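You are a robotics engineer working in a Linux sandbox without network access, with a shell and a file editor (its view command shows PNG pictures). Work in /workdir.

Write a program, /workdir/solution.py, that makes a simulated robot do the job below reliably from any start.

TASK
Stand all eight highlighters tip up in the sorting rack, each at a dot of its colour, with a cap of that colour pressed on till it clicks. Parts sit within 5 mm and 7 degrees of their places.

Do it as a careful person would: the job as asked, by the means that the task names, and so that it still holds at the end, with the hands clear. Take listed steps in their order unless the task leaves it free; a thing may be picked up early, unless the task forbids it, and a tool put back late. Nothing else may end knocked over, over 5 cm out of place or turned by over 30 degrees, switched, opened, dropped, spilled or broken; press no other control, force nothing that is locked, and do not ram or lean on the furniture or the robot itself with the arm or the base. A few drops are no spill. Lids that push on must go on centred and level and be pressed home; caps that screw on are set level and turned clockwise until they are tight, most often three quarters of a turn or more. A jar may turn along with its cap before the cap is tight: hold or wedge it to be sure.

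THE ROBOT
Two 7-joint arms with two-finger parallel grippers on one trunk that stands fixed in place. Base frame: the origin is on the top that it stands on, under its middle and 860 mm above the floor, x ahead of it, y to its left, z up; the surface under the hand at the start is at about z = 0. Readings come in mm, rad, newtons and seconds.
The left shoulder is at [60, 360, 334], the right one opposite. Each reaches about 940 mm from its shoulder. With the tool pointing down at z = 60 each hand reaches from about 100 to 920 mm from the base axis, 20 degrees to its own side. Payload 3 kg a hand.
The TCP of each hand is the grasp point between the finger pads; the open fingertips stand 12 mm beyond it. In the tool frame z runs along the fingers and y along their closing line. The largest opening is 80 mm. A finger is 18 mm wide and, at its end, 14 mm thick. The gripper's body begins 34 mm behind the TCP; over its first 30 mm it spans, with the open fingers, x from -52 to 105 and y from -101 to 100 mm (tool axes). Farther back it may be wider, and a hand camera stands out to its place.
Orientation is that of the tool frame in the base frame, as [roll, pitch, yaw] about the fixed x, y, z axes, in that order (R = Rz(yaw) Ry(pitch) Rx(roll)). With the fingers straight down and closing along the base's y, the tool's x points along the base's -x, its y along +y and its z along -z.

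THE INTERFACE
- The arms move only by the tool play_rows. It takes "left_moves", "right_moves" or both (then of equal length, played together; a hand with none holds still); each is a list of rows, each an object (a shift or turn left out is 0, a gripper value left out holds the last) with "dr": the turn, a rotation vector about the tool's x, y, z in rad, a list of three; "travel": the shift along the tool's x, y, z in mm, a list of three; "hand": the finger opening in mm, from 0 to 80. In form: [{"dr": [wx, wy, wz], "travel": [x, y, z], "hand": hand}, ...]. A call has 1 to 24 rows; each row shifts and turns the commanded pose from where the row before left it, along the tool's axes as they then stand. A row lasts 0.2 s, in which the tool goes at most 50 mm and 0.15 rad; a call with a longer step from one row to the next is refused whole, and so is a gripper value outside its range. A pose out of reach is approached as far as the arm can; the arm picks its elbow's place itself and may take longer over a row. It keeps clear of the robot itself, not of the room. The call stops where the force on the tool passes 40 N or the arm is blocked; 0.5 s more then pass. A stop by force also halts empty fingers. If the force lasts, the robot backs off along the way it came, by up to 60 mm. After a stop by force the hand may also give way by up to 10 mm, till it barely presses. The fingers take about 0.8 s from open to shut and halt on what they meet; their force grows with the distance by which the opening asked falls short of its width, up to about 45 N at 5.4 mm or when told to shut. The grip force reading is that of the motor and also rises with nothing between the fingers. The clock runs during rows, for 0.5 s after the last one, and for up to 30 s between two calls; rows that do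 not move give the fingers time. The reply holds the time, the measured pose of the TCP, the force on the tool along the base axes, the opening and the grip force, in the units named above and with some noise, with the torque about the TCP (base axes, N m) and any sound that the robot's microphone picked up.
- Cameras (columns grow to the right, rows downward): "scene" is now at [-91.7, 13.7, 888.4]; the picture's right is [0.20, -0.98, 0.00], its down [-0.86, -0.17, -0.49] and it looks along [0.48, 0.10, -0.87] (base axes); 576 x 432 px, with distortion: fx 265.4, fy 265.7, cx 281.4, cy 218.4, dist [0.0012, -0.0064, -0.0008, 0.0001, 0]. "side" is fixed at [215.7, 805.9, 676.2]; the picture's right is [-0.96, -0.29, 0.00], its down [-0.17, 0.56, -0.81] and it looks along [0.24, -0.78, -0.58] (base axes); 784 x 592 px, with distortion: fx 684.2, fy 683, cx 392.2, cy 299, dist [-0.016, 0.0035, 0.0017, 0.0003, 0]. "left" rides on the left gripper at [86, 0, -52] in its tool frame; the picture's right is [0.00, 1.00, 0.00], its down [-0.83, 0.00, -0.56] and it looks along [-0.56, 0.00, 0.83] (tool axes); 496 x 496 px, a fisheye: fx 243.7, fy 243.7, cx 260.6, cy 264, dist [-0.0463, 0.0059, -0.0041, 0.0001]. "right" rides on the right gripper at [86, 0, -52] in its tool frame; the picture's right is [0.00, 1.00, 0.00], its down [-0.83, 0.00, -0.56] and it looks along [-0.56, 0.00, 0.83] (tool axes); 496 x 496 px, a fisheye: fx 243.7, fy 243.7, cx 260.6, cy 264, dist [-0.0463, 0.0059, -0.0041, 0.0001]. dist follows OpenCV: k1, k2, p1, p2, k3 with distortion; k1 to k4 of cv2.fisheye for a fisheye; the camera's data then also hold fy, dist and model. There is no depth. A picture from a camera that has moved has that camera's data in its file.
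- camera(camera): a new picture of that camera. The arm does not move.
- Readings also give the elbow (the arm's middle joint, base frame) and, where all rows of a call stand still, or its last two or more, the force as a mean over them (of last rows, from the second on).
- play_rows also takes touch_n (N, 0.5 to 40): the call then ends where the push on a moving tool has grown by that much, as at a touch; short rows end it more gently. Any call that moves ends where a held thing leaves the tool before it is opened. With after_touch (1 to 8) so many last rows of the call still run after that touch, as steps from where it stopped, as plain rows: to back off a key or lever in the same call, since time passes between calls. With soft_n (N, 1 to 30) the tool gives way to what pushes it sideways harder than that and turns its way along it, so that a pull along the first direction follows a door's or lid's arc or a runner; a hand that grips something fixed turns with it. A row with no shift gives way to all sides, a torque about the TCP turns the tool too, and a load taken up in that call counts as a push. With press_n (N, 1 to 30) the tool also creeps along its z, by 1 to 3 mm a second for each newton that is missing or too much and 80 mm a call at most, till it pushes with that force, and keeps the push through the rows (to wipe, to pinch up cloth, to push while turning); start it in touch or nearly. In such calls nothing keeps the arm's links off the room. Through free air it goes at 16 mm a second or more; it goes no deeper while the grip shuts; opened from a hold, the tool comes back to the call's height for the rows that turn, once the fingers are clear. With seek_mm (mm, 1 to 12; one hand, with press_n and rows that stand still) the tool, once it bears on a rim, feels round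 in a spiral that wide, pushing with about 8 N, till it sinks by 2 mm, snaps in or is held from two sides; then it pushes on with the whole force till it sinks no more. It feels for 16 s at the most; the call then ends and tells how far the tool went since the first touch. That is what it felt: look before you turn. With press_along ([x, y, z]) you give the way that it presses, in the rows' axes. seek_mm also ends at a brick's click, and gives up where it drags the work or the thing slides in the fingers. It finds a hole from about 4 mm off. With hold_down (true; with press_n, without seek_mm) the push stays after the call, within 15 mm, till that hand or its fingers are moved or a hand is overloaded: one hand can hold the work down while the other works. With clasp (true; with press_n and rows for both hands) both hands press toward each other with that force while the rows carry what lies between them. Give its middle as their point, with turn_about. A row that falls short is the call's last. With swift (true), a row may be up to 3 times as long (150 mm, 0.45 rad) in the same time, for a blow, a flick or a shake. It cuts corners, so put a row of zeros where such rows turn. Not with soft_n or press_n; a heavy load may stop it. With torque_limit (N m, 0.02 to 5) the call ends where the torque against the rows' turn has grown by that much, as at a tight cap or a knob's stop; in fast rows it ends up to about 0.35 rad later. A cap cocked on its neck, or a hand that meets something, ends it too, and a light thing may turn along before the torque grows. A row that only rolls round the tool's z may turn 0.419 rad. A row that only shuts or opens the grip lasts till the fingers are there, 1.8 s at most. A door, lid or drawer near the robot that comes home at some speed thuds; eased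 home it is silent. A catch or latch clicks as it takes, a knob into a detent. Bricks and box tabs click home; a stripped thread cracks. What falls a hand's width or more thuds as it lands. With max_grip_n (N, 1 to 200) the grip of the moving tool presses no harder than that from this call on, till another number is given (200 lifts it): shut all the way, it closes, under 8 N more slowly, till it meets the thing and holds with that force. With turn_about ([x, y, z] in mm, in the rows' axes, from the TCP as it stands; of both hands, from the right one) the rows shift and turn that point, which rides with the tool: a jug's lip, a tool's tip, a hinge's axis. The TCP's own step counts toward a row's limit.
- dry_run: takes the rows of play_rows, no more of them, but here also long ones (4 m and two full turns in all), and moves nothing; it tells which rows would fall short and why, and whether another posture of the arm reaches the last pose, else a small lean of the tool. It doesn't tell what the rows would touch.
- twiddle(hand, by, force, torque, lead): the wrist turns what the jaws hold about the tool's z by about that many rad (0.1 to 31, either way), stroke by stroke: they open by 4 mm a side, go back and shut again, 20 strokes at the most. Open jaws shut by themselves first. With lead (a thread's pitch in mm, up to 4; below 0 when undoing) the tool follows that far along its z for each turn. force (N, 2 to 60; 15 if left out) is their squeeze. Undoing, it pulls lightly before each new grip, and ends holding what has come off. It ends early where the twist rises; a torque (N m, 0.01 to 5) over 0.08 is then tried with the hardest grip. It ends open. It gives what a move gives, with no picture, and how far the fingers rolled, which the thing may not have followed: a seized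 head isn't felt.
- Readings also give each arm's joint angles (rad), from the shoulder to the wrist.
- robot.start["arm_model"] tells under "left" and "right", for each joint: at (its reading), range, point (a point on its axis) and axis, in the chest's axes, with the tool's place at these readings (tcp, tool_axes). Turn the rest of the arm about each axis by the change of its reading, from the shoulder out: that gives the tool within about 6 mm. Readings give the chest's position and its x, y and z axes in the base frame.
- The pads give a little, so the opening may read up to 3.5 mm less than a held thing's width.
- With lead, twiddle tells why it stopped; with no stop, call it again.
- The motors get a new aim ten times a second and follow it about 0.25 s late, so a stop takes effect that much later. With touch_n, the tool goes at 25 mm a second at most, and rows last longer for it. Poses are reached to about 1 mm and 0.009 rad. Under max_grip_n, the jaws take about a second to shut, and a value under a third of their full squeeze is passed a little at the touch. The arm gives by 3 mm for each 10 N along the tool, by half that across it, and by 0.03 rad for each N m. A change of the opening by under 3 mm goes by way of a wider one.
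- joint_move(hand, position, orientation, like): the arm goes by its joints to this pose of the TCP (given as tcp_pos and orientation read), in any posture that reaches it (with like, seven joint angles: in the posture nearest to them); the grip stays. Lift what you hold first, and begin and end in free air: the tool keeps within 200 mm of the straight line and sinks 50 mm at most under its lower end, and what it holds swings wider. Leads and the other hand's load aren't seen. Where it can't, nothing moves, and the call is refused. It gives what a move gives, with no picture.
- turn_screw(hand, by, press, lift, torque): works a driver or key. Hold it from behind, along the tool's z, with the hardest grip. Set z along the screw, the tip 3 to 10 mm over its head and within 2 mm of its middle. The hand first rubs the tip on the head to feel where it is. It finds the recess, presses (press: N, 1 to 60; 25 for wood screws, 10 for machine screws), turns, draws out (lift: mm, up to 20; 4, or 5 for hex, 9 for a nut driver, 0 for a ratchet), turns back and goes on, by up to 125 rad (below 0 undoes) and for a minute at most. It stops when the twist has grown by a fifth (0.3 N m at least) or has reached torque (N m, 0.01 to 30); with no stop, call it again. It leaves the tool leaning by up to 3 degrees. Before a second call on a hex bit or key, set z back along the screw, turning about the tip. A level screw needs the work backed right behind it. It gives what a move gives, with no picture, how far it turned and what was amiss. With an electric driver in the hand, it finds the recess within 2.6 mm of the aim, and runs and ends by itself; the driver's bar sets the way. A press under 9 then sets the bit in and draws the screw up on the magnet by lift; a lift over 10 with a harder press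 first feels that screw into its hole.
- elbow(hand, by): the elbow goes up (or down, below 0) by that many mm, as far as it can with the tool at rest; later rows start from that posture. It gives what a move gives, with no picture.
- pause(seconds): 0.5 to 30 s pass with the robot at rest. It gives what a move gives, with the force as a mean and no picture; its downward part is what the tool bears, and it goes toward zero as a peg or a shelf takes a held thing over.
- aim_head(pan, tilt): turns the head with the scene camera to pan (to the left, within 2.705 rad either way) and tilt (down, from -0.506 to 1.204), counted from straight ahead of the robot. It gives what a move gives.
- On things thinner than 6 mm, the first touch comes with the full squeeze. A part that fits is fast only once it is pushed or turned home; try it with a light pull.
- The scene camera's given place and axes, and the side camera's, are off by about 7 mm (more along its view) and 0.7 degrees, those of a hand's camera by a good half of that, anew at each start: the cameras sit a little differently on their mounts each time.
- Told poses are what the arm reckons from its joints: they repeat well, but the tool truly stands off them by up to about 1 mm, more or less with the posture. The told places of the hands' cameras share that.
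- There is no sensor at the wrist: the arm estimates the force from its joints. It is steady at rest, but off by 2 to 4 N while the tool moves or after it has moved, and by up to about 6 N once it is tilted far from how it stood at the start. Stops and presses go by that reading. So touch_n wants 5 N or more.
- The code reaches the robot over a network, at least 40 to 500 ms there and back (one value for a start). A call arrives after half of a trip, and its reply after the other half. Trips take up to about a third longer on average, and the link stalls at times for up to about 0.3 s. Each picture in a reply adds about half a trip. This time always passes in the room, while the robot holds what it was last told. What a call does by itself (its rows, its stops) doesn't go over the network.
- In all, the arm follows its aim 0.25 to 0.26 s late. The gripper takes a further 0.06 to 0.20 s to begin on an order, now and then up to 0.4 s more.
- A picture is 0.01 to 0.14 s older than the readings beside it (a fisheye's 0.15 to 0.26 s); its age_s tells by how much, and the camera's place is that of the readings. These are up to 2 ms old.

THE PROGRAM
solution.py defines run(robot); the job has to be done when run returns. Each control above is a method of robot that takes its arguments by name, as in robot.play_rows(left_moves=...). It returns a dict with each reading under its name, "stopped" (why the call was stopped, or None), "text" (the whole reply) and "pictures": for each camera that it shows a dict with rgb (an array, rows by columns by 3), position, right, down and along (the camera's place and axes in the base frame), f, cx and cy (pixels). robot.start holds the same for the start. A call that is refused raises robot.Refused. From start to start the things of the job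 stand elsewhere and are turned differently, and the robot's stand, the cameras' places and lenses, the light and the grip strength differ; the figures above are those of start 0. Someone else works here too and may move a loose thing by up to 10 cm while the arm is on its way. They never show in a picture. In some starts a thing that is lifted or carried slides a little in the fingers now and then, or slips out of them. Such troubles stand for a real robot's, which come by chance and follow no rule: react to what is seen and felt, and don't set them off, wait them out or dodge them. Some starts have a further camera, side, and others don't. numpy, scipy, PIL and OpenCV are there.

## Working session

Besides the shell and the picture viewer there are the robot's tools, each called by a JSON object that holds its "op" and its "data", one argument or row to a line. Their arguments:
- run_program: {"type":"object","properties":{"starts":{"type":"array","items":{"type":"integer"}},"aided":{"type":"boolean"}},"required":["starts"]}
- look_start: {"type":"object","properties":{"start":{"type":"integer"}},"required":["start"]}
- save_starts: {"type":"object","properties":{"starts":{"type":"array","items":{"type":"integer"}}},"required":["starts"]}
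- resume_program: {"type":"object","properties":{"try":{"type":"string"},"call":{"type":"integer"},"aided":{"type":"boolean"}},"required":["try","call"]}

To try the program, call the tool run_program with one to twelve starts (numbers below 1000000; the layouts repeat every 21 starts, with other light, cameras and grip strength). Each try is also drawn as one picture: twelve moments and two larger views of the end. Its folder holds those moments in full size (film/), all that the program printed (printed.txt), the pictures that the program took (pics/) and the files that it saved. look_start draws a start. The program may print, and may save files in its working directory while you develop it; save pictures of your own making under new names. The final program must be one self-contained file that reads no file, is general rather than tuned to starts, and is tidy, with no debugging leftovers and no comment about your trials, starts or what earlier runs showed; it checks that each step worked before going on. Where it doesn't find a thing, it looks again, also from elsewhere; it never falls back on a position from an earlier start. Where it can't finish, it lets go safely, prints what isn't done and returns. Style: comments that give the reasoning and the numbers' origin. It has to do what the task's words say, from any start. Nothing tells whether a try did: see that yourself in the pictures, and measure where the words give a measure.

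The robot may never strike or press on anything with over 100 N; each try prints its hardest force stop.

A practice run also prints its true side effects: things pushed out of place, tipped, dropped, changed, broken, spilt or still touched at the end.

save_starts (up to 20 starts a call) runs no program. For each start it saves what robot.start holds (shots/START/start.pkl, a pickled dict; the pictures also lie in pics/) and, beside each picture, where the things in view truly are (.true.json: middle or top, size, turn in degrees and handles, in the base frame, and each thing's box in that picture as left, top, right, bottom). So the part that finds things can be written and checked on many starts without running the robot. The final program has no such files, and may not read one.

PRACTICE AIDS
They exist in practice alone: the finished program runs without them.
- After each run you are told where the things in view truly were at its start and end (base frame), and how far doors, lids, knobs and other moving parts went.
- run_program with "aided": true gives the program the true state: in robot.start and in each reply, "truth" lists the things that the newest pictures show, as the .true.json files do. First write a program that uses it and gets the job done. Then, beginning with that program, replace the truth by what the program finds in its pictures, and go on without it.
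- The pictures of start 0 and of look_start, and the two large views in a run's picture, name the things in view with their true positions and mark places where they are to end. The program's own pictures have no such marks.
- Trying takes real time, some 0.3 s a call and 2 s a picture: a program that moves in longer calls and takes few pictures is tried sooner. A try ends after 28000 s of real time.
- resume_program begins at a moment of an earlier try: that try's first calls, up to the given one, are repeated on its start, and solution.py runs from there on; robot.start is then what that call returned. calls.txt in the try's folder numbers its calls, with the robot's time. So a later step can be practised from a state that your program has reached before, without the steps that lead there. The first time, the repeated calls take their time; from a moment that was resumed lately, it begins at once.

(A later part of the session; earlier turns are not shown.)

```bash
cd /workdir && cat src/e_arm.py
```

```text
# -------------------------------------------------------------------------------------------------- arms

class Trouble(Exception):
    """A step did not work out; the message says what was seen or felt."""


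class Refusal(Trouble):
    """The robot refused a call and did not move."""


class DeadEnd(Trouble):
    """Trying again would change nothing."""


def turn(axis, angles):
    """Rotation matrices about one unit axis, for an array of angles."""
    K = np.cross(np.eye(3), axis)
    angles = np.asarray(angles, float)[..., None, None]
    return np.eye(3) + np.sin(angles) * K + (1 - np.cos(angles)) * (K @ K)


def angle_about(axis, a, b):
    return np.arctan2(np.cross(a, b) @ axis, (a * b).sum(-1) - (a @ axis) * (b @ axis))


def two_turns(first, second, a, b, sign):
    """The angles with turn(first) turn(second) a = b, for axes at right angles; nan where there are none."""
    p, q = b @ first, a @ second
    rest = sign * np.sqrt((a * a).sum(-1) - p * p - q * q)
    between = p[..., None] * first + q[..., None] * second + rest[..., None] * np.cross(first, second)
    return angle_about(first, between, b), angle_about(second, a, between)


class Kinematics:
    """An arm's joints, and its links as rows of balls (x, y, z, radius). All methods take many postures."""

    def __init__(self, start, name):
        model = start["arm_model"][name]
        chest = Pose(np.array(start["chest position"], float), np.array(start["chest axes"], float).T)
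        self.told = np.array(model["at"])
        self.low, self.high = np.array(model["range"]).T
        self.axes, self.points = unit(np.array(model["axis"]) @ chest.R.T), chest.out(model["point"])
        self.told_tool = chest @ Pose(np.array(model["tcp"]), np.array(model["tool_axes"]).T)

        # The links' sizes are read off the pictures. The forearm reaches the wrist from one side.
        _, shoulder, upper, elbow, wrist, _, flange = self.points
        fingers, forearm = self.told_tool.R[:, 2], self.axes[4] * np.sign(self.axes[4] @ (wrist - elbow))
        balls = [(0, shoulder + side * out * self.axes[1] - down * UP, 62)
                 for side in (1, -1) for out, down in ((70, 0), (30, 90))]
        balls += [(2, shoulder + share * (upper - shoulder), 62) for share in (0.25, 0.45, 0.65, 0.85)]
        balls += [(2, elbow + side * 55 * self.axes[3], 60) for side in (1, -1)]
        balls += [(4, wrist - back * forearm + aside * self.axes[5], radius) for back, aside, radius in
                  ((330, 0, 60), (270, 0, 60), (210, 15, 62), (150, 65, 42), (80, 80, 42), (0, 80, 52), (0, 0, 52))]
        balls += [(5, flange - back * fingers, 50) for back in (135, 85, 35)]
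        balls += [(5, (wrist + flange - 130 * fingers) / 2, 52)]
        self.carrier, self.centres, self.radii = (np.array(column) for column in zip(*balls))
        self.foot = np.array([[*shoulder[:2], z, radius] for z, radius in
                              ((0, 85), (40, 76), (80, 70), (120, 65), (160, 62), (200, 62))])

    def forward(self, q):
        """The tool's places and axes, and the links' balls."""
        R, t = np.tile(np.eye(3), (len(q), 1, 1)), np.zeros((len(q), 3))
        balls = np.zeros((len(q), len(self.radii), 4))
        balls[..., 3] = self.radii
        for i, (axis, point) in enumerate(zip(self.axes, self.points)):
            step = turn(axis, q[:, i] - self.told[i])
            t, R = t + apply(R, point - step @ point), R @ step
            balls[:, self.carrier == i, :3] = self.centres[self.carrier == i] @ R.swapaxes(1, 2) + t[:, None]
        return R @ self.told_tool.p + t, R @ self.told_tool.R, balls

    @np.errstate(invalid="ignore")
    def postures(self, pose):
        """Joint angles that put the tool at the pose, for a fan of angles of the last joint.

        With that angle chosen the wrist's place is known. Its distance from the shoulder gives the
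        elbow's angle, the shoulder's direction as seen from the wrist gives joints 5 and 6, and the
        three joints of the shoulder make up the rest of the turn.
        """
        axes, (shoulder, elbow, wrist) = self.axes, self.points[[1, 3, 4]]
        d7 = np.linspace(self.low[6], self.high[6], 120) - self.told[6]
        whole, back = pose.R @ self.told_tool.R.T, turn(axes[6], -d7)
        wrists = (self.points[6] + back @ (wrist - self.points[6]) - self.told_tool.p) @ whole.T + pose.p
        whole = whole @ back
        fore, upper = wrist - elbow, shoulder - elbow
        cosine = (fore @ fore + upper @ upper - ((wrists - shoulder) ** 2).sum(1)) / 2
        d4 = angle_about(axes[3], fore, upper) - np.arccos(cosine / np.linalg.norm(fore) / np.linalg.norm(upper))
        bend = turn(axes[3], d4)
        before = elbow + apply(bend.swapaxes(1, 2), upper) - wrist
        after = apply(whole.swapaxes(1, 2), shoulder - wrists)
        found = []
        for wrist_sign in (1, -1):
            d5, d6 = two_turns(axes[4], axes[5], after, before, wrist_sign)
            rest = whole @ (bend @ turn(axes[4], d5) @ turn(axes[5], d6)).swapaxes(1, 2)
            for shoulder_sign in (1, -1):
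                d1, d2 = two_turns(axes[0], axes[1], np.tile(axes[2], (len(d7), 1)), rest @ axes[2], shoulder_sign)
                last = (turn(axes[0], d1) @ turn(axes[1], d2)).swapaxes(1, 2) @ rest
                found.append(np.stack([d1, d2, angle_about(axes[2], axes[1], last @ axes[1]), d4, d5, d6, d7], 1))
        middle = (self.low + self.high) / 2
        q = (np.concatenate(found) + self.told - middle + np.pi) % (2 * np.pi) - np.pi + middle
        return q[((q > self.low) & (q < self.high)).all(1)]


class Link:
    """The line to the robot. It keeps the latest readings, and whether a click has been heard."""

    def __init__(self, robot):
        self.robot, self.now, self.clicked = robot, robot.start, False

    def call(self, control, **arguments):
        """Returns why the call was stopped, if it was."""
        try:
            self.now = getattr(self.robot, control)(**arguments)
        except self.robot.Refused as refused:
            raise Refusal(f"{control} was refused: {refused}") from refused
        self.clicked |= any(sound in (self.now.get("heard") or "") for sound in ("snap", "click"))
        return self.now["stopped"]


class Arm(Kinematics):
    """An arm's readings and its plain moves."""

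    def __init__(self, link, name):
        super().__init__(link.now, name)
        self.link, self.name = link, name
        self.mount = Pose(CAMERA_PLACE, frame(CAMERA_AXES[:, 2], CAMERA_AXES[:, 0]))
        self.rest = None  # the posture in which it waits while the other arm works
        self.barred = []  # poses that it has failed to reach, and that are not to be planned again

    @property
    def tool(self):
        R = Rotation.from_euler("xyz", self.link.now[f"{self.name}_orientation"]).as_matrix()
        return Pose(np.array(self.link.now[f"{self.name}_tcp_pos"], float), R)

    @property
    def joints(self):
        return np.array(self.link.now[f"{self.name}_joint angles"], float)

    @property
    def gap(self):
        return self.link.now[f"{self.name}_finger_gap"]

    def tool_at(self, q):
        p, R, _ = self.forward(q[None])
        return Pose(p[0], R[0])

    def look(self):
        # A fisheye's picture is up to 0.26 s old, so the arm has to have stood still for that long.
        self.link.call("pause", seconds=0.5)
        picture = self.link.robot.camera(camera=self.name)["pictures"][self.name]
        return View(picture, self.tool, self.mount, self.gap)

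    def play(self, rows, **options):
        return self.link.call("play_rows", **{f"{self.name}_moves": rows}, **options)

    def set_gap(self, gap):
        if abs(gap - self.gap) > 1:
            self.play([{"hand": float(gap)}, {}])

    def press_down(self, force, **options):
        self.play([{}] * 6, press_n=force, press_along=(-UP @ self.tool.R).tolist(), **options)

    def slide(self, *legs, **options):
        """Go straight from pose to pose; each leg is a pose and the mm per row. Returns why it stopped, if it did."""
        rows, at = [], self.tool
        for goal, step in legs:
            turned = Rotation.from_matrix(at.R.T @ goal.R).as_rotvec()
            count = int(max(np.linalg.norm(goal.p - at.p) / step, np.linalg.norm(turned) / 0.1)) + 1
            rows += [{"dr": (turned / count).tolist(),
                      "travel": ((goal.p - at.p) @ at.R @ spin(turned * i / count) / count).tolist()}
                     for i in range(count)]
            at = goal
        for first in range(0, len(rows), 24):
            stopped = self.play(rows[first:first + 24], **options)
            if stopped:
                return stopped
        return None

    def glide(self, *goals):
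        """Go straight through free air. Rows count from the commanded pose, which a press leaves some mm
        off the true one; a second, short move makes up for that."""
        stopped = self.slide(*((goal, 25) for goal in goals))
        if not stopped and self.tool.distance(goals[-1]) > 4:
            stopped = self.slide((goals[-1], 25))
        self.expect(stopped, goals[-1])

    def swing(self, q):
        """Go to a posture by the joints."""
        goal = self.tool_at(q)
        self.expect(self.link.call("joint_move", hand=self.name, position=goal.p.tolist(), like=q.tolist(),
                                   orientation=Rotation.from_matrix(goal.R).as_euler("xyz").tolist()), goal)

    def expect(self, stopped, goal):
        if stopped or self.tool.distance(goal) > 6:
            if not stopped or "force" in stopped:
                self.barred.append(goal)
            raise Trouble(stopped or f"the {self.name} hand fell short of its aim")
```

```bash
cd /workdir && cat src/f_plan.py
```

```text
# ---------------------------------------------------------------------------------------------- planning

TALLEST = 280.0  # a spray bottle, the tallest kind of thing on the bench


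def hand_boxes(gap, held=None):
    """The hand, and what it holds, as boxes in the tool's frame: from its description and by touch."""
    boxes = [((-20, -102, -46), (20, 102, -34)), ((-33, -102, -103), (33, 102, -45)),
             ((-52, -25, -103), (0, 25, -45)), ((0, -25, -103), (105, 25, -38))]
    for side in (1, -1):
        boxes += [((-9, side * gap / 2, -10), (9, side * (gap / 2 + 14.5), 12.6)),
                  ((-11, side * gap / 2, -34), (11, side * (gap / 2 + 28), -10))]
    if held is not None:
        skin = held.pose.out(held.shape.skin)
        boxes.append((skin.min(0), skin.max(0)))
    return np.sort(np.array(boxes, float), axis=1)


def lowest(p, R, boxes):
    """For each of the tool's poses, the level of the lowest corner of the boxes."""
    up = R[:, None, 2]
    return p[:, 2] + np.minimum(up * boxes[:, 0], up * boxes[:, 1]).sum(-1).min(-1)


def box_room(p, R, boxes, balls):
    """For each of the tool's poses, the least distance between the boxes and the balls."""
    centres = ((balls[..., :3] - p[:, None]) @ R)[:, :, None]
    outside = np.maximum(np.maximum(boxes[:, 0] - centres, centres - boxes[:, 1]), 0)
    return (np.linalg.norm(outside, axis=-1).min(-1) - balls[..., 3]).min(-1, initial=np.inf)


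def ball_room(moving, balls):
    """For each posture, the least distance between its balls and the others."""
    apart = np.linalg.norm(moving[:, :, None, :3] - balls[..., None, :, :3], axis=-1)
    return (apart - moving[:, :, None, 3] - balls[..., None, :, 3]).min((1, 2))


def balls_between(a, b, radius, spacing):
    centres = np.linspace(a, b, int(np.linalg.norm(np.subtract(b, a)) / spacing) + 2)
    return np.c_[centres, np.full(len(centres), radius)]


def stacked(poses):
    return np.array([pose.p for pose in poses]), np.array([pose.R for pose in poses])


class Planner:
    """Finds postures and ways for one arm.

    Its links have to mind the tall things, its hand the low ones too; both are balls. The work area is
    made of discs (x, y, radius), and outside of it the arm stays above bottles and the like.
    """

    def __init__(self, arm, tall, low, area):
        self.arm, self.tall, self.things, self.area = arm, tall, np.vstack([tall, low]), area

    def area_room(self, p, R, balls):
        hand = np.c_[p - 50 * R[..., 2], np.full(len(p), 110)]
        balls = np.concatenate([balls[:, 10:], hand[:, None]], axis=1)
        inside = (self.area[:, 2] - np.linalg.norm(balls[..., None, :2] - self.area[:, :2], axis=-1)).max(-1)
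        return (np.maximum(inside, balls[..., 2] - TALLEST) - balls[..., 3]).min(1)

    def link_room(self, p, R, balls, boxes):
        shoulder, wrist = balls[:, :6], balls[:, -8:]
        return np.min([ball_room(balls, self.tall), ball_room(wrist, self.arm.foot), ball_room(wrist, shoulder),
                       box_room(p, R, boxes, shoulder), self.area_room(p, R, balls),
                       (balls[..., 2] - balls[..., 3]).min(1) - RACK_TOP,
                       balls[..., 0].min(1) + 160], axis=0)  # nothing is known of the room behind the robot

    def rated_postures(self, pose, boxes):
        """The usable postures for a pose, each with a cost: for little slack in a joint, little room, a low
        elbow and a twisted shoulder."""
        q = self.arm.postures(pose)
        slack = np.minimum(q - self.arm.low, self.arm.high - q).min(1)
        bent = q[:, 3] > 0.65  # the elbow is straight at 0.47
        q, slack = q[bent & (slack > 0.12)], slack[bent & (slack > 0.12)]
        p, R, balls = self.arm.forward(q)
        room = self.link_room(p, R, balls, boxes)
        cost = (3 * np.maximum(0.6 - slack, 0) + np.maximum(50 - room, 0) / 40
                + (660 - balls[:, 8:10, 2].mean(1)) / 250 + 0.1 * np.abs(q[:, [0, 2]]).sum(1))
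        return q[room > 10], cost[room > 10]

    def posture(self, poses, boxes):
        """The best posture for the first pose from which the arm can go straight on through the others, and
        its cost, which is infinite if there is none."""
        if any(pose.distance(barred) < 40 for pose in poses for barred in self.arm.barred):
            return None, np.inf
        p, R = stacked(poses)
        between = np.linspace(p[:-1], p[1:], 4).reshape(-1, 3) if len(p) > 1 else p
        if box_room(between, np.tile(R[0], (len(between), 1, 1)), boxes, self.things).min() <= 0:
            return None, np.inf
        first, cost = self.rated_postures(poses[0], boxes)
        last = first
        for pose in poses[1:]:
            q, further = self.rated_postures(pose, boxes)
            if len(q) == 0 or len(first) == 0:
                return None, np.inf
            change = np.linalg.norm(last[:, None] - q, axis=-1)
            last = q[change.argmin(1)]
            cost = np.where(change.min(1) < 0.9, np.maximum(cost, further[change.argmin(1)]), np.inf)
        if len(first) == 0:
            return None, np.inf
        cost = cost + 0.08 * np.linalg.norm(first - self.arm.joints, axis=1)
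        return first[cost.argmin()], cost.min()

    def free(self, a, b, boxes):
        """Whether the joints can turn evenly from one posture to another."""
        p, R, balls = self.arm.forward(np.linspace(a, b, int(np.abs(b - a).max() / 0.05) + 2))
        # joint_move takes this way only if the tool keeps within 200 mm of the line and sinks 50 mm at most.
        if segment_distance(p, p[0], p[-1] + 1e-6).max() > 180 or p[:, 2].min() < min(p[0, 2], p[-1, 2]) - 40:
            return False
        room = np.min([self.link_room(p, R, balls, boxes), box_room(p, R, boxes, self.things),
                       lowest(p, R, boxes) - 25], axis=0)
        # The way has to keep 25 mm clear, except that it may begin and end closer to things.
        way = np.r_[0, np.cumsum(np.linalg.norm(np.diff(p, axis=0), axis=1))]
        wanted = np.minimum(room[0] + 0.1 * way, room[-1] + 0.1 * (way[-1] - way))
        return bool(np.all(room >= np.minimum(wanted - 3, 25)))

    def routes(self, goal, boxes):
        """Free ways to a posture, as the postures to go through: straight, over a raised point, or by chance."""
        here = self.arm.joints
        if self.free(here, goal, boxes):
            yield [goal]
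        for via in self.detours(here, goal):
            p, R, balls = self.arm.forward(via[None])
            room = min(self.link_room(p, R, balls, boxes), box_room(p, R, boxes, self.things), lowest(p, R, boxes) - 25)
            if room > 25 and self.free(here, via, boxes) and self.free(via, goal, boxes):
                yield [via, goal]

    def detours(self, a, b):
        for rise, share in product((50, 110, 190), (0.5, 0.25, 0.75)):
            between = a + share * (b - a)
            q, cost = self.rated_postures(self.arm.tool_at(between).shifted(rise * UP), hand_boxes(80))
            if len(q):
                yield q[np.argmin(np.linalg.norm(q - between, axis=1) + 0.3 * cost)]
        chance = np.random.default_rng(0)
        for spread in np.linspace(0.15, 0.9, 500):
            via = a + chance.uniform(0.1, 0.9) * (b - a) + chance.normal(0, spread, 7)
            yield np.clip(via, np.maximum(self.arm.low + 0.2, [-9, -9, -9, 0.7, -9, -9, -9]), self.arm.high - 0.2)


@dataclass(frozen=True, eq=False)
class Grip:
    """A way to take a lying part from above."""
    part: Part
    height: float  # where, over the part's foot
    lean: float  # toward the camera's side; at the rack this lifts the hand's body over the rack's top
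    gap: float
    backward: bool = False  # the camera is at the part's foot: no use at the rack, but good for moving the part
    skew: float = 0.0  # the hand is turned by this against the part, which the closing pads then turn along

    @property
    def tool(self):
        ahead = spin(self.skew * UP) @ unit(self.part.axis * [1, 1, 0]) * (-1 if self.backward else 1)
        R = frame(-np.cos(self.lean) * UP - np.sin(self.lean) * ahead, ahead)
        point = self.part.at(self.height)
        level = 0.8 + 12.6 * np.cos(self.lean) + 9 * abs(np.sin(self.lean))  # the fingertips just clear the table
        return Pose(point - R[:, 2] * (level - point[2]) / np.cos(self.lean), R)

    @property
    def hover(self):
        """From here the camera sees the whole part over the fingers."""
        return self.tool.shifted(100 * UP)

    def held(self, tool):
        """The part in the tool's frame, once the pads have shut at this pose and pushed it into their middle."""
        point = tool.into(self.part.at(self.height)) * [1, 0, 1]
        axis = unit(spin(self.skew * UP) @ self.part.axis @ tool.R * [1, 0, 1])
        up = np.cross(axis, [0, -np.sign(axis[0]), 0])
        return replace(self.part, pose=Pose(point - self.height * axis, frame(up, axis)))


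def grips_on(part, for_rack):
    """The grips worth trying, each with what it is worse by than the plainest."""
    if for_rack:
        # The pads are 18 mm wide: on a pen they end just under its shoulder, as high as they can.
        heights = (85,) if part.shape is PEN else (26, 18)
        leans, ways, skews = (0.17, 0.08, 0.3), (False,), (0.0,)
    else:
        heights = (64, 85, 42, 103, 20) if part.shape is PEN else (24, 12, 36)
        leans, ways, skews = (0.0, 0.3, -0.3), (False, True), (0.0, 0.5, -0.5, 0.9, -0.9)
    # The fingers pass with 5 mm or, where it is tight, 2.5 mm to spare; a cap's clip stands out by 4 mm.
    width = 2 * part.shape.radius + (0 if part.shape is PEN else 8)
    grips = []
    for height, lean, spare, backward, skew in product(heights, leans, (5.0, 2.5), ways, skews):
        gap = (width + 18 * abs(np.sin(skew))) / np.cos(skew) + 2 * spare
        worse = 0.15 * (heights.index(height) + leans.index(lean) + (spare < 5)) + 1.3 * abs(skew)
        grips.append((Grip(part, height, lean, gap, backward, skew), worse))
    return grips


@dataclass(frozen=True, eq=False)
class Approach:
    """A way to bring a held part upright to a hole: the hand points along ahead and first waits to one side."""
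    held: Part
    hole: np.ndarray
    ahead: np.ndarray
    side: int
    seat: float  # the level to which the foot is brought

    def tool(self, level, aside=0.0):
        """The tool's pose that has the part's foot over the hole at this level."""
        foot = self.hole * [1, 1, 0] + level * UP + aside
        return Pose(foot, frame(-self.ahead, UP)) @ self.held.pose.inverse()

    @property
    def entry(self):
        """The level at which the part's foot clears the rack or the nib, even if it has slid a little."""
        return 14 + (RACK_TOP if self.held.shape is PEN else NIB)

    @property
    def wait(self):
        """From here the camera sees the hole past the held part and over the fingers, and the part against
        the bare table."""
        return self.tool(self.entry + 8, 90 * self.side * np.cross(UP, self.ahead) - 125 * self.ahead)
```

```bash
cd /workdir && sed -n 1,330p src/g_job.py
```

```text
# --------------------------------------------------------------------------------------------- the table

# The camera's heights. From the first the hand passes over anything and a cap is still a patch of some
# 100 pixels; from the second parts can be measured for about 250 mm around.
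HIGH, CLOSE = 470.0, 260.0
ALL_ROUND = np.arange(8) * np.pi / 4


class Bench:
    """What lies where, and how the arms get about and look at it."""

    def __init__(self, robot):
        self.link = Link(robot)
        self.arms = [Arm(self.link, "right"), Arm(self.link, "left")]
        self.usable = list(self.arms)
        self.arm = self.arms[0]  # the one at work; the other rests
        self.rack = None
        self.done = [0] * HOLES  # for each hole: 1 once its pen stands, 2 once that is capped
        self.parts = []  # those known to lie on the table
        self.places = []  # where parts have lain, so that the table is known to be there
        self.held = None  # in the tool's frame

        # The scene camera's pole leans back from a foot at the base's origin, and it is aimed at the work.
        scene = robot.start["pictures"]["scene"]
        eye, along = np.array(scene["position"]), np.array(scene["along"])
        self.middle = eye - along * eye[2] / along[2]
        self.pole = np.vstack([balls_between([0, 0, 0], [0, 0, 105], 60, 35), balls_between([0, 0, 140], eye, 38, 35)])
        self.lookouts = [self.middle + [x, y, 0] for x, y in ((0, 0), (0, -300), (0, 280), (-180, -120), (170, -100))]
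        for arm in self.arms:
            # High up and out to its own side, a hand is out of the other's way.
            pose = Pose(np.array([450.0, 500.0 * np.sign(arm.points[1][1]), 520.0]), frame(-UP, -heading(0)))
            arm.rest = self.planner(arm, self.other(arm).joints).posture([pose], hand_boxes(80))[0]

    def other(self, arm):
        return self.arms[arm is self.arms[0]]

    @property
    def standing(self):
        return {hole for hole in range(HOLES) if self.done[hole]}

    def known(self, shape, colour):
        return [part for part in self.parts if part.kind == (shape, colour)]

    def lacking(self):
        """The colours of which fewer pens or caps are known to lie about than the rack still needs."""
        needed = [(shape, colour) for colour, done in zip(self.rack.colours, self.done) for shape in (PEN, CAP)[done:]]
        return sorted({kind[1] for kind in needed if len(self.known(*kind)) < needed.count(kind)})

    # ---- getting about

    def planner(self, arm, other_joints=None, standing=None, spots=()):
        """A planner for the arm. Unless told otherwise, the other arm rests and pens stand where they do now."""
        other = self.other(arm)
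        q = other.rest if other_joints is None else other_joints
        hand = other.tool_at(q).out([(0, -60, -55), (0, 60, -55), (0, 0, -35), (60, 0, -70)])
        tall = [self.pole, other.foot, other.forward(q[None])[2][0], np.c_[hand, np.full(4, 65)]]
        # The robot will not bring a hand closer to either arm's foot than about 35 mm.
        low = [np.vstack([arm.foot, other.foot]) + [0, 0, 0, 36]]
        spots = [*spots, *self.places]
        if self.rack is not None:
            for hole in self.standing if standing is None else standing:
                tall.append(balls_between(self.rack.hole(hole) + 10 * UP, self.rack.hole(hole) + 100 * UP, 14, 15))
            low.append(self.rack.balls())
            spots += [self.rack.hole(hole) for hole in (0, HOLES // 2, HOLES - 1)]
        area = np.array([(*self.middle[:2], 500)] + [(*spot[:2], 220) for spot in spots])
        return Planner(arm, np.vstack(tall), np.vstack(low), area)

    def travel(self, arm, q):
        """Take the arm to a posture. Where the robot refuses a way, the next one is tried."""
        start = arm.joints
        for route in islice(self.planner(arm, self.other(arm).joints).routes(q, hand_boxes(arm.gap, self.held)), 4):
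            try:
                for posture in route:
                    arm.swing(posture)
                return
            except Refusal:
                if np.abs(arm.joints - start).max() > 0.02:
                    break
        arm.barred.append(arm.tool_at(q))
        raise Trouble(f"no free way was found for the {arm.name} arm")

    def use(self, arm):
        """Make this the arm at work."""
        other = self.other(arm)
        if np.abs(other.joints - other.rest).max() > 0.3:
            self.travel(other, other.rest)
        self.arm = arm

    def back_off(self):
        """Straight up is free from wherever the hand goes low."""
        tool = self.arm.tool
        if tool.p[2] < 185:
            self.arm.slide((tool.shifted(min(190 - tool.p[2], 100) * UP), 12))

    # ---- looking

    def look_at(self, target, distance, tilt=0.0, yaws=ALL_ROUND, arms=None):
        """A view down on the target, aslant by the tilt from one of the yaws; None if no arm can take it."""
        options = []
        for arm in arms or self.usable:
            # The fingers fill the picture's lower part, so the target is put 0.3 rad over its middle.
            gaze = arm.mount @ Pose(np.zeros(3), spin([0.3, 0, 0]))
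            planner = self.planner(arm, spots=[target])
            for yaw in yaws:
                along = -np.cos(tilt) * UP - np.sin(tilt) * heading(yaw)
                eye = Pose(target - distance * along, frame(along, np.cross(UP, heading(yaw))))
                q, cost = planner.posture([eye @ gaze.inverse()], hand_boxes(80))
                options.append((cost + 0.7 * (arm is not self.arm), arm, q))
        cost, arm, q = min(options, key=lambda option: option[0])
        if not np.isfinite(cost):
            return None
        try:
            self.use(arm)
            self.travel(arm, q)
        except Trouble as trouble:
            print(f"On the way to a viewpoint: {trouble}")
            return None
        return arm.look()

    def behind_rack(self, view):
        """A test of which points the rack, or what stands in it, hides in this view."""
        def hidden(points):
            eye, points = self.rack.pose.into(view.camera.p), self.rack.pose.into(points)
            covered = through_box(eye, points, np.r_[-RACK_HALF + 2, -36], np.r_[RACK_HALF - 2, 1])
            for hole in self.standing:
                foot = self.rack.pose.into(self.rack.hole(hole))
                covered |= through_box(eye, points, foot - [11, 11, 0], foot + [11, 11, 112])
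            return covered
        return hidden

    def note(self, view):
        """Bring the list of lying parts up to date with a view."""
        if view is None:
            return
        hidden = self.behind_rack(view)
        seen, kept, touching = lying_parts(view, hidden), [], []
        for old in self.parts:
            new = next((part for part in seen if part.same(old)), None)
            grain = view.mm_per_pixel(old.middle)
            if new is None and in_full_view(view, old, hidden) and grain < 1.3:
                # It is gone, or it touches another part of its colour and so makes no patch of its own.
                new, share = fit(view, old, ON_TABLE, old.shape.length / 2, hidden)
                if share > 0.55:
                    touching.append(replace(new, grain=grain))
            elif new is None:
                kept.append(old)
            elif grain > max(old.grain, 1.0) and np.linalg.norm(new.middle - old.middle) < 7:
                seen.remove(new)  # the older picture was the sharper
                kept.append(old)
        self.parts = kept + seen + touching
        if touching:
            self.parts += lying_parts(view, hidden, self.parts)
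        self.places += [part.middle for part in self.parts
                        if all(np.linalg.norm(part.middle - place) > 20 for place in self.places)]

    def clues(self, view):
        """Where the view has patches that may be lacking parts: of their colours, and narrow or among others."""
        places = np.array(self.places + [self.middle])
        for colour in self.lacking():
            for points in patches(view, colour, self.behind_rack(view), self.parts):
                spot, (narrow, wide) = points.mean(0), half_widths(points)
                away = np.linalg.norm(places - spot, axis=1).min()
                if wide > 8 and (away < 130 or narrow < 14 and wide < 90 and away < 450):
                    yield spot * [1, 1, 0]

    def search(self, near=None):
        """Look for lacking parts: around a place, then from high up, and closely wherever that gives a clue."""
        if near is not None and self.lacking():
            self.note(self.look_at(near * [1, 1, 0], CLOSE))
        tried = []
        for lookout in self.lookouts:
            view = self.look_at(lookout, HIGH) if self.lacking() else None
            while view is not None:
                # A spot gets a second look, from another side, when a further lookout shows it too.
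                spots = [spot for spot in self.clues(view)
                         if sum(1 + (seen is view) for seen, old in tried if np.linalg.norm(spot - old) < 50) < 2]
                if not spots:
                    break
                spot = min(spots, key=lambda spot: np.linalg.norm(spot - self.middle))
                again = any(np.linalg.norm(spot - old) < 50 for _, old in tried)
                tried.append((view, spot))
                self.note(self.look_at(spot, CLOSE, 0.45 * again))

    def find_rack(self):
        """Some of the rack's dots are enough to aim the next view, and so to get all of them into one."""
        for lookout in self.lookouts:
            view = self.look_at(lookout, HIGH)
            for _ in range(3):
                holes = [] if view is None else holes_in(view)[1]
                view = self.look_at(holes.mean(0), CLOSE) if len(holes) >= 2 else None
                self.rack = None if view is None else Rack.find(view)
                if self.rack is not None:
                    return
        raise DeadEnd("the rack was not found")

    def calibrate(self, arm):
        """Find the camera's true seat from views of the rack from differing sides and slants."""
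        views, first = [], np.arctan2(*arm.tool.R[1::-1, 0])
        for turned, tilt in ((0, 0.05), (1.0, 0.7), (2.0, 0.1), (-1.0, 0.1), (-2.0, 0.7), (0, 0.8), (3.1, 0.4)):
            if len(views) < 5:
                view = self.look_at(self.rack.pose.p, 210, tilt, first + turned + np.array([0, 0.3, -0.3]), [arm])
                if view is not None and len(self.rack.match(view)[0]) >= 8:
                    views.append(view)
        if len(views) < 2:
            return False
        self.rack, arm.mount = calibrated(self.rack, arm.mount, views)
        return True

    def survey(self):
        self.find_rack()
        self.usable = [arm for arm in (self.arm, self.other(self.arm)) if self.calibrate(arm)]
        if not self.usable:
            raise DeadEnd("neither hand's camera could see the rack's dots")
        self.search()
        # The end that is filled last is the one toward the parts, so that they are gone before it is.
        if self.places and (np.mean(self.places, 0) - self.rack.pose.p) @ self.rack.along > 0:
            self.rack = self.rack.reversed()

    def inspect(self, holes):
        """What stands in the holes, as seen from the side. A count that differs from the record has to be
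        seen twice."""
        counts = {hole: [self.done[hole]] for hole in holes}
        target = np.mean([self.rack.hole(hole) for hole in holes], 0) + 50 * UP
        across = np.arctan2(*self.rack.along[1::-1]) + np.array([0.5, -0.5]) * np.pi
        for turned in (0, 0.6, -0.6):
            unsure = [hole for hole in holes if len(set(counts[hole])) == len(counts[hole])]
            view = self.look_at(target, 250, 0.95, across + turned) if unsure else None
            for hole in [] if view is None else unsure:
                counts[hole].append(self.rack.content(view, hole)[0])
        return [max(counts[hole], key=counts[hole].count) for hole in holes]


# ----------------------------------------------------------------------------------------------- the job

RELEASE = {PEN: 24.0, CAP: 30.0}  # openings that leave about 5 mm on either side of a part


class Job(Bench):
    """Taking, moving and fitting the parts."""

    # ---- choosing

    def crowding(self, grip):
        """By how many mm the fingers would come closer than 2 mm to another lying part."""
        balls = [balls_between(part.at(5), part.at(part.shape.length - 5), 7 if part.shape is PEN else 9, 6)
                 for part in self.parts if not part.same(grip.part)]
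        room = box_room(*stacked([grip.tool]), hand_boxes(grip.gap), np.vstack(balls + [np.zeros((0, 4))]))
        return max(2 - room[0], 0)

    def approaches(self, arm, hole, held):
        """The possible approaches to a hole, each with its posture and cost, the best first.

        Up to 0.7 rad aslant of the row the fingers still keep clear of the last pen. The hand then waits on
        the side away from the empty holes. If the hand's body would meet the rack, a pen is let go a little
        over the hole's floor.
        """
        planner, boxes = self.planner(arm, standing=self.standing - {hole}), hand_boxes(RELEASE[held.shape])
        seats = (HOLE_FLOOR, HOLE_FLOOR + 5, HOLE_FLOOR + 10) if held.shape is PEN else (CAP_SEAT,)
        found = []
        for slant, side in ((0, 1), (0, -1), (0.35, -1), (-0.35, 1), (0.7, -1), (-0.7, 1)):
            for seat in seats:
                way = Approach(held, self.rack.hole(hole), spin(slant * UP) @ self.rack.along, side, seat)
                if box_room(*stacked([way.tool(seat - 3)]), boxes, planner.things)[0] > 0:
                    q, cost = planner.posture([way.wait, way.tool(way.entry), way.tool(seat)], boxes)
                    if np.isfinite(cost):
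                        found.append((way, q, cost + 0.5 * abs(slant) + (seat - seats[0]) / 20))
                    break
        return sorted(found, key=lambda option: option[2])

    def best_grip(self, arm, part, hole):
        """The arm's best grip on a part, with its posture and cost: for that hole, or with none, to move it."""
        planner = self.planner(arm, standing=None if hole is None else self.standing | {hole})
        best, at_rack = (None, None, np.inf), {}
        for grip, worse in sorted(grips_on(part, hole is not None), key=lambda option: option[1]):
            # No posture costs much under 0.7, so a grip that is worse by the rest need not be planned.
            crowding = self.crowding(grip) if worse < best[2] - 0.7 else np.inf
            worse += 0.4 * crowding
            if crowding > 4 or worse > best[2] - 0.7:
                continue
            q, cost = planner.posture([grip.hover, grip.tool], hand_boxes(grip.gap))
            if hole is not None and np.isfinite(cost):
                stance = grip.height, grip.lean
                if stance not in at_rack:
                    at_rack[stance] = self.approaches(arm, hole, grip.held(grip.tool))
                cost += at_rack[stance][0][2] / 2 if at_rack[stance] else np.inf
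            if cost + worse < best[2]:
                best = grip, q, cost + worse
        return best

    def choose(self, parts, hole):
        """Which of the parts to take, with which arm, grip and posture; None if none can be taken."""
        options = []
        for arm, part in product(self.usable, parts):
            grip, q, cost = self.best_grip(arm, part, hole)
            # A part close to the rack goes first, before standing pens are in the hand's way there.
            away = segment_distance(part.middle, self.rack.hole(0), self.rack.hole(HOLES - 1))
            options.append((cost + min(away, 200) / 60 + 0.5 * (arm is not self.arm), arm, grip, q))
        best = min(options, key=lambda option: option[0], default=[np.inf])
        return best[1:] if np.isfinite(best[0]) else None

    # ---- on the table

    def fetch(self, hole, shape):
        """Take a part for the hole, or first move one that lies badly or is in the way."""
        colour = self.rack.colours[hole]
        if not self.known(shape, colour):
            self.search()
        parts = self.known(shape, colour)
        if not parts:
            raise DeadEnd(f"no {colour} {shape.name} was found")
        # The hand's body reaches 105 mm out, so a pen in this hole could bar the way to parts around it.
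        near = [part for part in self.parts if np.linalg.norm(part.middle - self.rack.hole(hole)) < 150]
        shut_in = [part for part in near if shape is PEN and self.choose([part], hole) is None]
        neighbours = [other for other in self.parts
                      if other not in parts and any(other.distance(part.middle) < 45 for part in parts)]
        for candidates, purpose in ((shut_in, None), (parts, hole), (parts, None), (neighbours, None)):
            choice = self.choose(candidates, purpose)
            if choice is not None:
                self.pick(*choice)
                if purpose is None:
                    self.lay_down(hole)
                return
        if not any(arm.barred for arm in self.arms):
            raise DeadEnd(f"no {colour} {shape.name} lies where a hand can take it")
        for arm in self.arms:
            arm.barred.clear()

    def sight_lying(self, old):
```

```bash
cd /workdir && sed -n 330,620p src/g_job.py
```

```text
    def sight_lying(self, old):
        """The part as the view from straight over it shows it."""
        view = self.arm.look()
        self.note(view)
        part = next((part for part in self.parts if part.same(old)), None)
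        if part is old:  # the rack hides some of it
            self.parts.remove(old)
            part, share = fit(view, old, ON_TABLE, old.shape.length / 2, self.behind_rack(view))
            self.parts += [part] * (share > 0.5)
        if part not in self.parts or part.axis @ old.axis < 0.96:
            raise Trouble(f"the {old} does not lie as it was seen before")
        return part

    def pick(self, arm, grip, q):
        self.use(arm)
        arm.set_gap(grip.gap)
        self.travel(arm, q)
        grip = replace(grip, part=self.sight_lying(grip.part))
        if self.crowding(grip) > 5:
            raise Trouble(f"there is no room for the fingers beside the {grip.part}")

        # The last 25 mm, where a finger could land on a neighbour, are gone by touch.
        arm.glide(grip.tool.shifted(25 * UP))
        arm.slide((grip.tool.shifted(22 * UP), 3), (grip.tool, 3), touch_n=7)
        if arm.tool.distance(grip.tool) > 4:
            arm.barred.append(grip.tool)
            raise Trouble(f"the fingers did not get down to the {grip.part}")
        arm.play([{"hand": 0.0}, {}])
        self.parts.remove(grip.part)
        self.held = grip.held(arm.tool)
        self.feel_grip()
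        arm.glide(arm.tool.shifted(130 * UP))
        self.measure_held(arm.look())

    def feel_grip(self):
        """A pen reads 12 mm between the pads and a cap 15 to 20; empty pads shut."""
        if self.held is not None and self.arm.gap < 6:
            lost, self.held = self.held, None
            raise Trouble(f"the {lost} is not in the fingers")

    def measure_held(self, view):
        """See how the part sits in the fingers. If it is not near where it was, it may have slid or swung."""
        self.feel_grip()
        held = self.held
        pivot = float(np.clip(-held.pose.p @ held.axis, 0, held.shape.length))
        # The camera looks nearly along a cap, and so tells less of a slide along it than the grip does.
        best, share = fit(view, held.carried(view.tool), (4 if held.shape is PEN else 1.5, 2, 2, 0.06, 0.012), pivot)
        if share < 0.55:
            for slid, swung in product((0, -10, 10, -20, 20, -35, 35), (0, -0.25, 0.25, -0.6, 0.6)):
                R = spin([0, swung, 0])
                guess = held.pose @ Pose([pivot, 0, 0] - R @ [pivot - slid, 0, 0], R)
                part, better = fit(view, replace(held, pose=view.tool @ guess), (8, 2, 3, 0.15, 0.012), pivot - slid)
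                if better > share + 0.08:
                    best, share = part, better
        if share < 0.3:
            raise Trouble(f"the {held} cannot be made out in the fingers")
        self.held = best.carried(view.tool.inverse())

    def free_places(self):
        """Ways to lay the held part down clear of the rack and of other parts, the handiest first."""
        centre, boxes = np.mean(self.places, 0), hand_boxes(RELEASE[self.held.shape])
        planner, options = self.planner(self.arm), []
        for place, angle in product(self.places + [centre], ALL_ROUND):
            part = lying(*self.held.kind, place, heading(angle))
            line = part.at(np.linspace(0, part.shape.length, 9))
            room = min([segment_distance(line, self.rack.hole(0), self.rack.hole(HOLES - 1)).min() - 100]
                       + [other.distance(line).min() for other in self.parts])
            tool = part.pose @ self.held.pose.inverse()
            turned = Rotation.from_matrix(tool.R.T @ self.arm.tool.R).magnitude()
            if room > 24:
                options.append((np.linalg.norm(place - centre) / 10 + 3 * turned - min(room, 50), part, tool))
        for _, part, tool in sorted(options, key=lambda option: option[0]):
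            tool = tool.shifted(max(0.8 - lowest(*stacked([tool]), boxes)[0], 0.3) * UP)
            q, cost = planner.posture([tool.shifted(80 * UP), tool], boxes)
            if cost < 3:
                yield part, tool, q

    def lay_down(self, hole=None):
        """Lay the held part on the table, if it can be at a place from which it can be taken for the hole."""
        arm, places = self.arm, list(islice(self.free_places(), 40))
        if not places:
            raise Trouble(f"no free place was found for the {self.held}")
        good = (place for place in places
                if hole is None or any(self.best_grip(taker, place[0], hole)[2] < 3 for taker in self.usable))
        part, tool, q = next(good, places[0])
        self.travel(arm, q)
        self.feel_grip()
        arm.glide(tool.shifted(25 * UP))
        for _ in range(2):  # a second time, in case the first stop came from the force reading's drift
            if arm.tool.p[2] > tool.p[2] + 3:
                arm.slide((tool, 3), touch_n=7)
        self.let_go()
        self.parts.append(replace(part, grain=COARSEST))
        arm.glide(arm.tool.shifted(80 * UP))
        self.note(arm.look())

    def let_go(self):
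        self.arm.play([{"hand": RELEASE[self.held.shape]}, {}])
        self.held = None

    # ---- at the rack

    def sight_rack(self, view, hole):
        """Shift the rack to where this view has its dots: the arm's own errors change with its posture."""
        numbers, pixels = self.rack.match(view)
        if len(numbers) < 2:
            raise Trouble("too few of the rack's dots are seen in their places")
        dots = self.rack.dots()[numbers]
        weights = 1 / (60 + np.linalg.norm(dots - self.rack.hole(hole), axis=1)) ** 2
        shift = np.average(view.on_level(pixels, RACK_TOP) - dots, axis=0, weights=weights)
        self.rack = self.rack.moved(*shift[:2])

    def sight_hole(self, view, hole):
        """What stands in the hole, which has to agree with the record."""
        count, part = self.rack.content(view, hole)
        if count != self.done[hole]:
            raise Trouble(f"the picture shows {('no pen', 'a bare pen', 'a capped pen')[count]} in the hole")
        return part

    def place(self, hole, attempt):
        """Stand the held pen in the hole, or press the held cap onto the pen there. Each further attempt
        comes from another side."""
        arm, ways = self.arm, self.approaches(self.arm, hole, self.held)
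        if not ways:
            raise Trouble(f"the {self.held} cannot be brought to the hole as it sits in the fingers")
        way, q, _ = ways[attempt % len(ways)]
        self.travel(arm, q)
        view = arm.look()
        self.measure_held(view)
        self.sight_rack(view, hole)
        pen = self.sight_hole(view, hole)
        wait, way = way.wait, replace(way, held=self.held, hole=self.rack.hole(hole))
        if pen is None:
            self.push_in(way)
        else:
            self.put_over(way, pen)
            self.press_home()
        self.leave(hole, way, wait)

    def leave(self, hole, way, wait):
        self.let_go()
        self.done[hole] += 1
        self.arm.glide(self.arm.tool.shifted(4 * UP - 30 * way.ahead), wait)
        self.sight_hole(self.arm.look(), hole)

    def foot_level(self):
        self.feel_grip()
        return self.held.carried(self.arm.tool).pose.p[2]

    def push_in(self, way):
        """A stop takes 0.25 s, so the rows are short where the pen may meet the rim or the floor. The hole
        takes a pen that is up to 2 mm off; one that lands on the rim is felt into it."""
        self.arm.glide(way.tool(way.entry))
        self.arm.slide((way.tool(RACK_TOP + 5), 3), (way.tool(RACK_TOP - 5), 1.7), (way.tool(way.seat + 4), 4.5),
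                       (way.tool(way.seat), 1.5), touch_n=7)
        if self.foot_level() > RACK_TOP - 8:
            self.arm.press_down(8, seek_mm=4)
        if way.seat + 6 < self.foot_level() <= RACK_TOP - 8:
            self.arm.press_down(8, soft_n=3)
        if self.foot_level() > HOLE_FLOOR + 16:
            raise Trouble("the pen did not go into its hole")

    def put_over(self, way, pen):
        """The cap follows the pen's axis from the nib down; the cone of the pen's neck centres it."""
        def over(level):
            lean = (pen.at(PEN.length) - way.hole) * [1, 1, 0] / (NIB - RACK_TOP)
            return way.tool(level, lean * (min(level, NIB) - RACK_TOP))

        self.arm.glide(over(way.entry))
        self.link.clicked = False
        self.arm.slide((over(NIB + 5), 3.1), (over(NIB - 7), 2.1), (over(CAP_SEAT + 5), 4), (over(CAP_SEAT - 3), 1.4),
                       touch_n=7)
        if self.foot_level() > NIB - 8:
            raise Trouble("the cap did not go over the nib")

    def press_home(self):
        """A cap clicks at some 10 N. One that stays silent under 28 N and is at its seat was home already."""
        for force in (12, 12, 20, 28):
            if self.link.clicked:
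                return
            if self.foot_level() < CAP_SEAT - 14:
                raise Trouble("the cap met no pen")
            self.arm.press_down(force)
        if not self.link.clicked and self.foot_level() > CAP_SEAT + 4:
            raise Trouble("the cap did not click")

    def press_loose_cap(self, hole):
        """Take hold of a cap that has fallen onto its pen, and press it home."""
        grip = grips_on(lying(CAP, self.rack.colours[hole], self.middle, heading(0)), True)[0][0]
        ways = [(*way, arm) for arm in self.usable for way in self.approaches(arm, hole, grip.held(grip.tool))]
        if not ways:
            raise DeadEnd("the loose cap cannot be reached")
        way, q, _, arm = min(ways, key=lambda option: option[2])
        self.use(arm)
        arm.set_gap(RELEASE[CAP])
        self.travel(arm, q)
        self.sight_rack(arm.look(), hole)
        way = replace(way, hole=self.rack.hole(hole))
        arm.glide(way.tool(CAP_SEAT + 4, -30 * way.ahead), way.tool(CAP_SEAT + 3))
        arm.play([{"hand": 0.0}, {}])
        self.held, self.link.clicked = way.held, False
        self.press_home()
        self.leave(hole, way, way.wait)

    # ---- the whole

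    def take_stock(self, hole, where):
        """After a mishap at some place, find out what is in the hole and where the other parts are."""
        if np.linalg.norm((where - self.rack.hole(hole))[:2]) < 200:
            count, = self.inspect([hole])
            if count == 2 and self.done[hole] < 2:
                self.done[hole] = 1
                self.press_loose_cap(hole)
            self.done[hole] = count
        self.search(where)

    def recover(self):
        """Get the hand clear after a mishap."""
        if self.arm.gap < 6:
            self.held = None
        if self.held is None and self.arm.gap < RELEASE[PEN]:
            self.arm.set_gap(RELEASE[CAP])
        self.back_off()

    def fill(self, hole):
        """Stand a pen in the hole and cap it. That takes four steps if all goes well."""
        attempt, mishap = 0, None
        for arm in self.arms:
            arm.barred.clear()
        for _ in range(30):
            try:
                if self.held is None and mishap is not None:
                    where, mishap = mishap, None
                    self.take_stock(hole, where)
                if self.done[hole] == 2 and self.held is None:
                    return
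                wanted = (PEN, CAP, None)[self.done[hole]], self.rack.colours[hole]
                if self.held is None:
                    attempt = 0
                    self.fetch(hole, wanted[0])
                elif attempt < 3 and self.held.kind == wanted and self.held.axis[0] > 0.5:
                    attempt += 1
                    self.place(hole, attempt - 1)
                else:
                    self.lay_down(hole)
            except Trouble as trouble:
                print(f"Hole {hole + 1}: {trouble}")
                mishap = self.arm.tool.p
                self.recover()
                if isinstance(trouble, DeadEnd):
                    return

    def finish(self):
        """Lay down what is still held, look over the rack and take the hands away."""
        for _ in range(3):
            try:
                if self.held is not None:
                    self.lay_down()
                if self.standing:
                    self.done = [min(pair) for pair in zip(self.done, self.inspect(range(HOLES)))]
                self.use(self.other(self.arm))
                self.use(self.other(self.arm))
                return
            except Trouble as trouble:
                print(f"While clearing away: {trouble}")
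                self.recover()

    def report(self):
        if self.rack is None:
            return "Not done: no highlighter is in the rack."
        undone = [f"hole {hole + 1} ({colour}) has no {('pen', 'cap')[done]}"
                  for hole, (colour, done) in enumerate(zip(self.rack.colours, self.done)) if done < 2]
        return "Not done: " + ", ".join(undone) + "." if undone else "All eight highlighters stand capped in the rack."


def run(robot):
    job = Job(robot)
    try:
        job.survey()
        for hole in range(HOLES):
            job.fill(hole)
    except Trouble as trouble:
        print(f"Giving up: {trouble}")
    job.finish()
    print(job.report())
```

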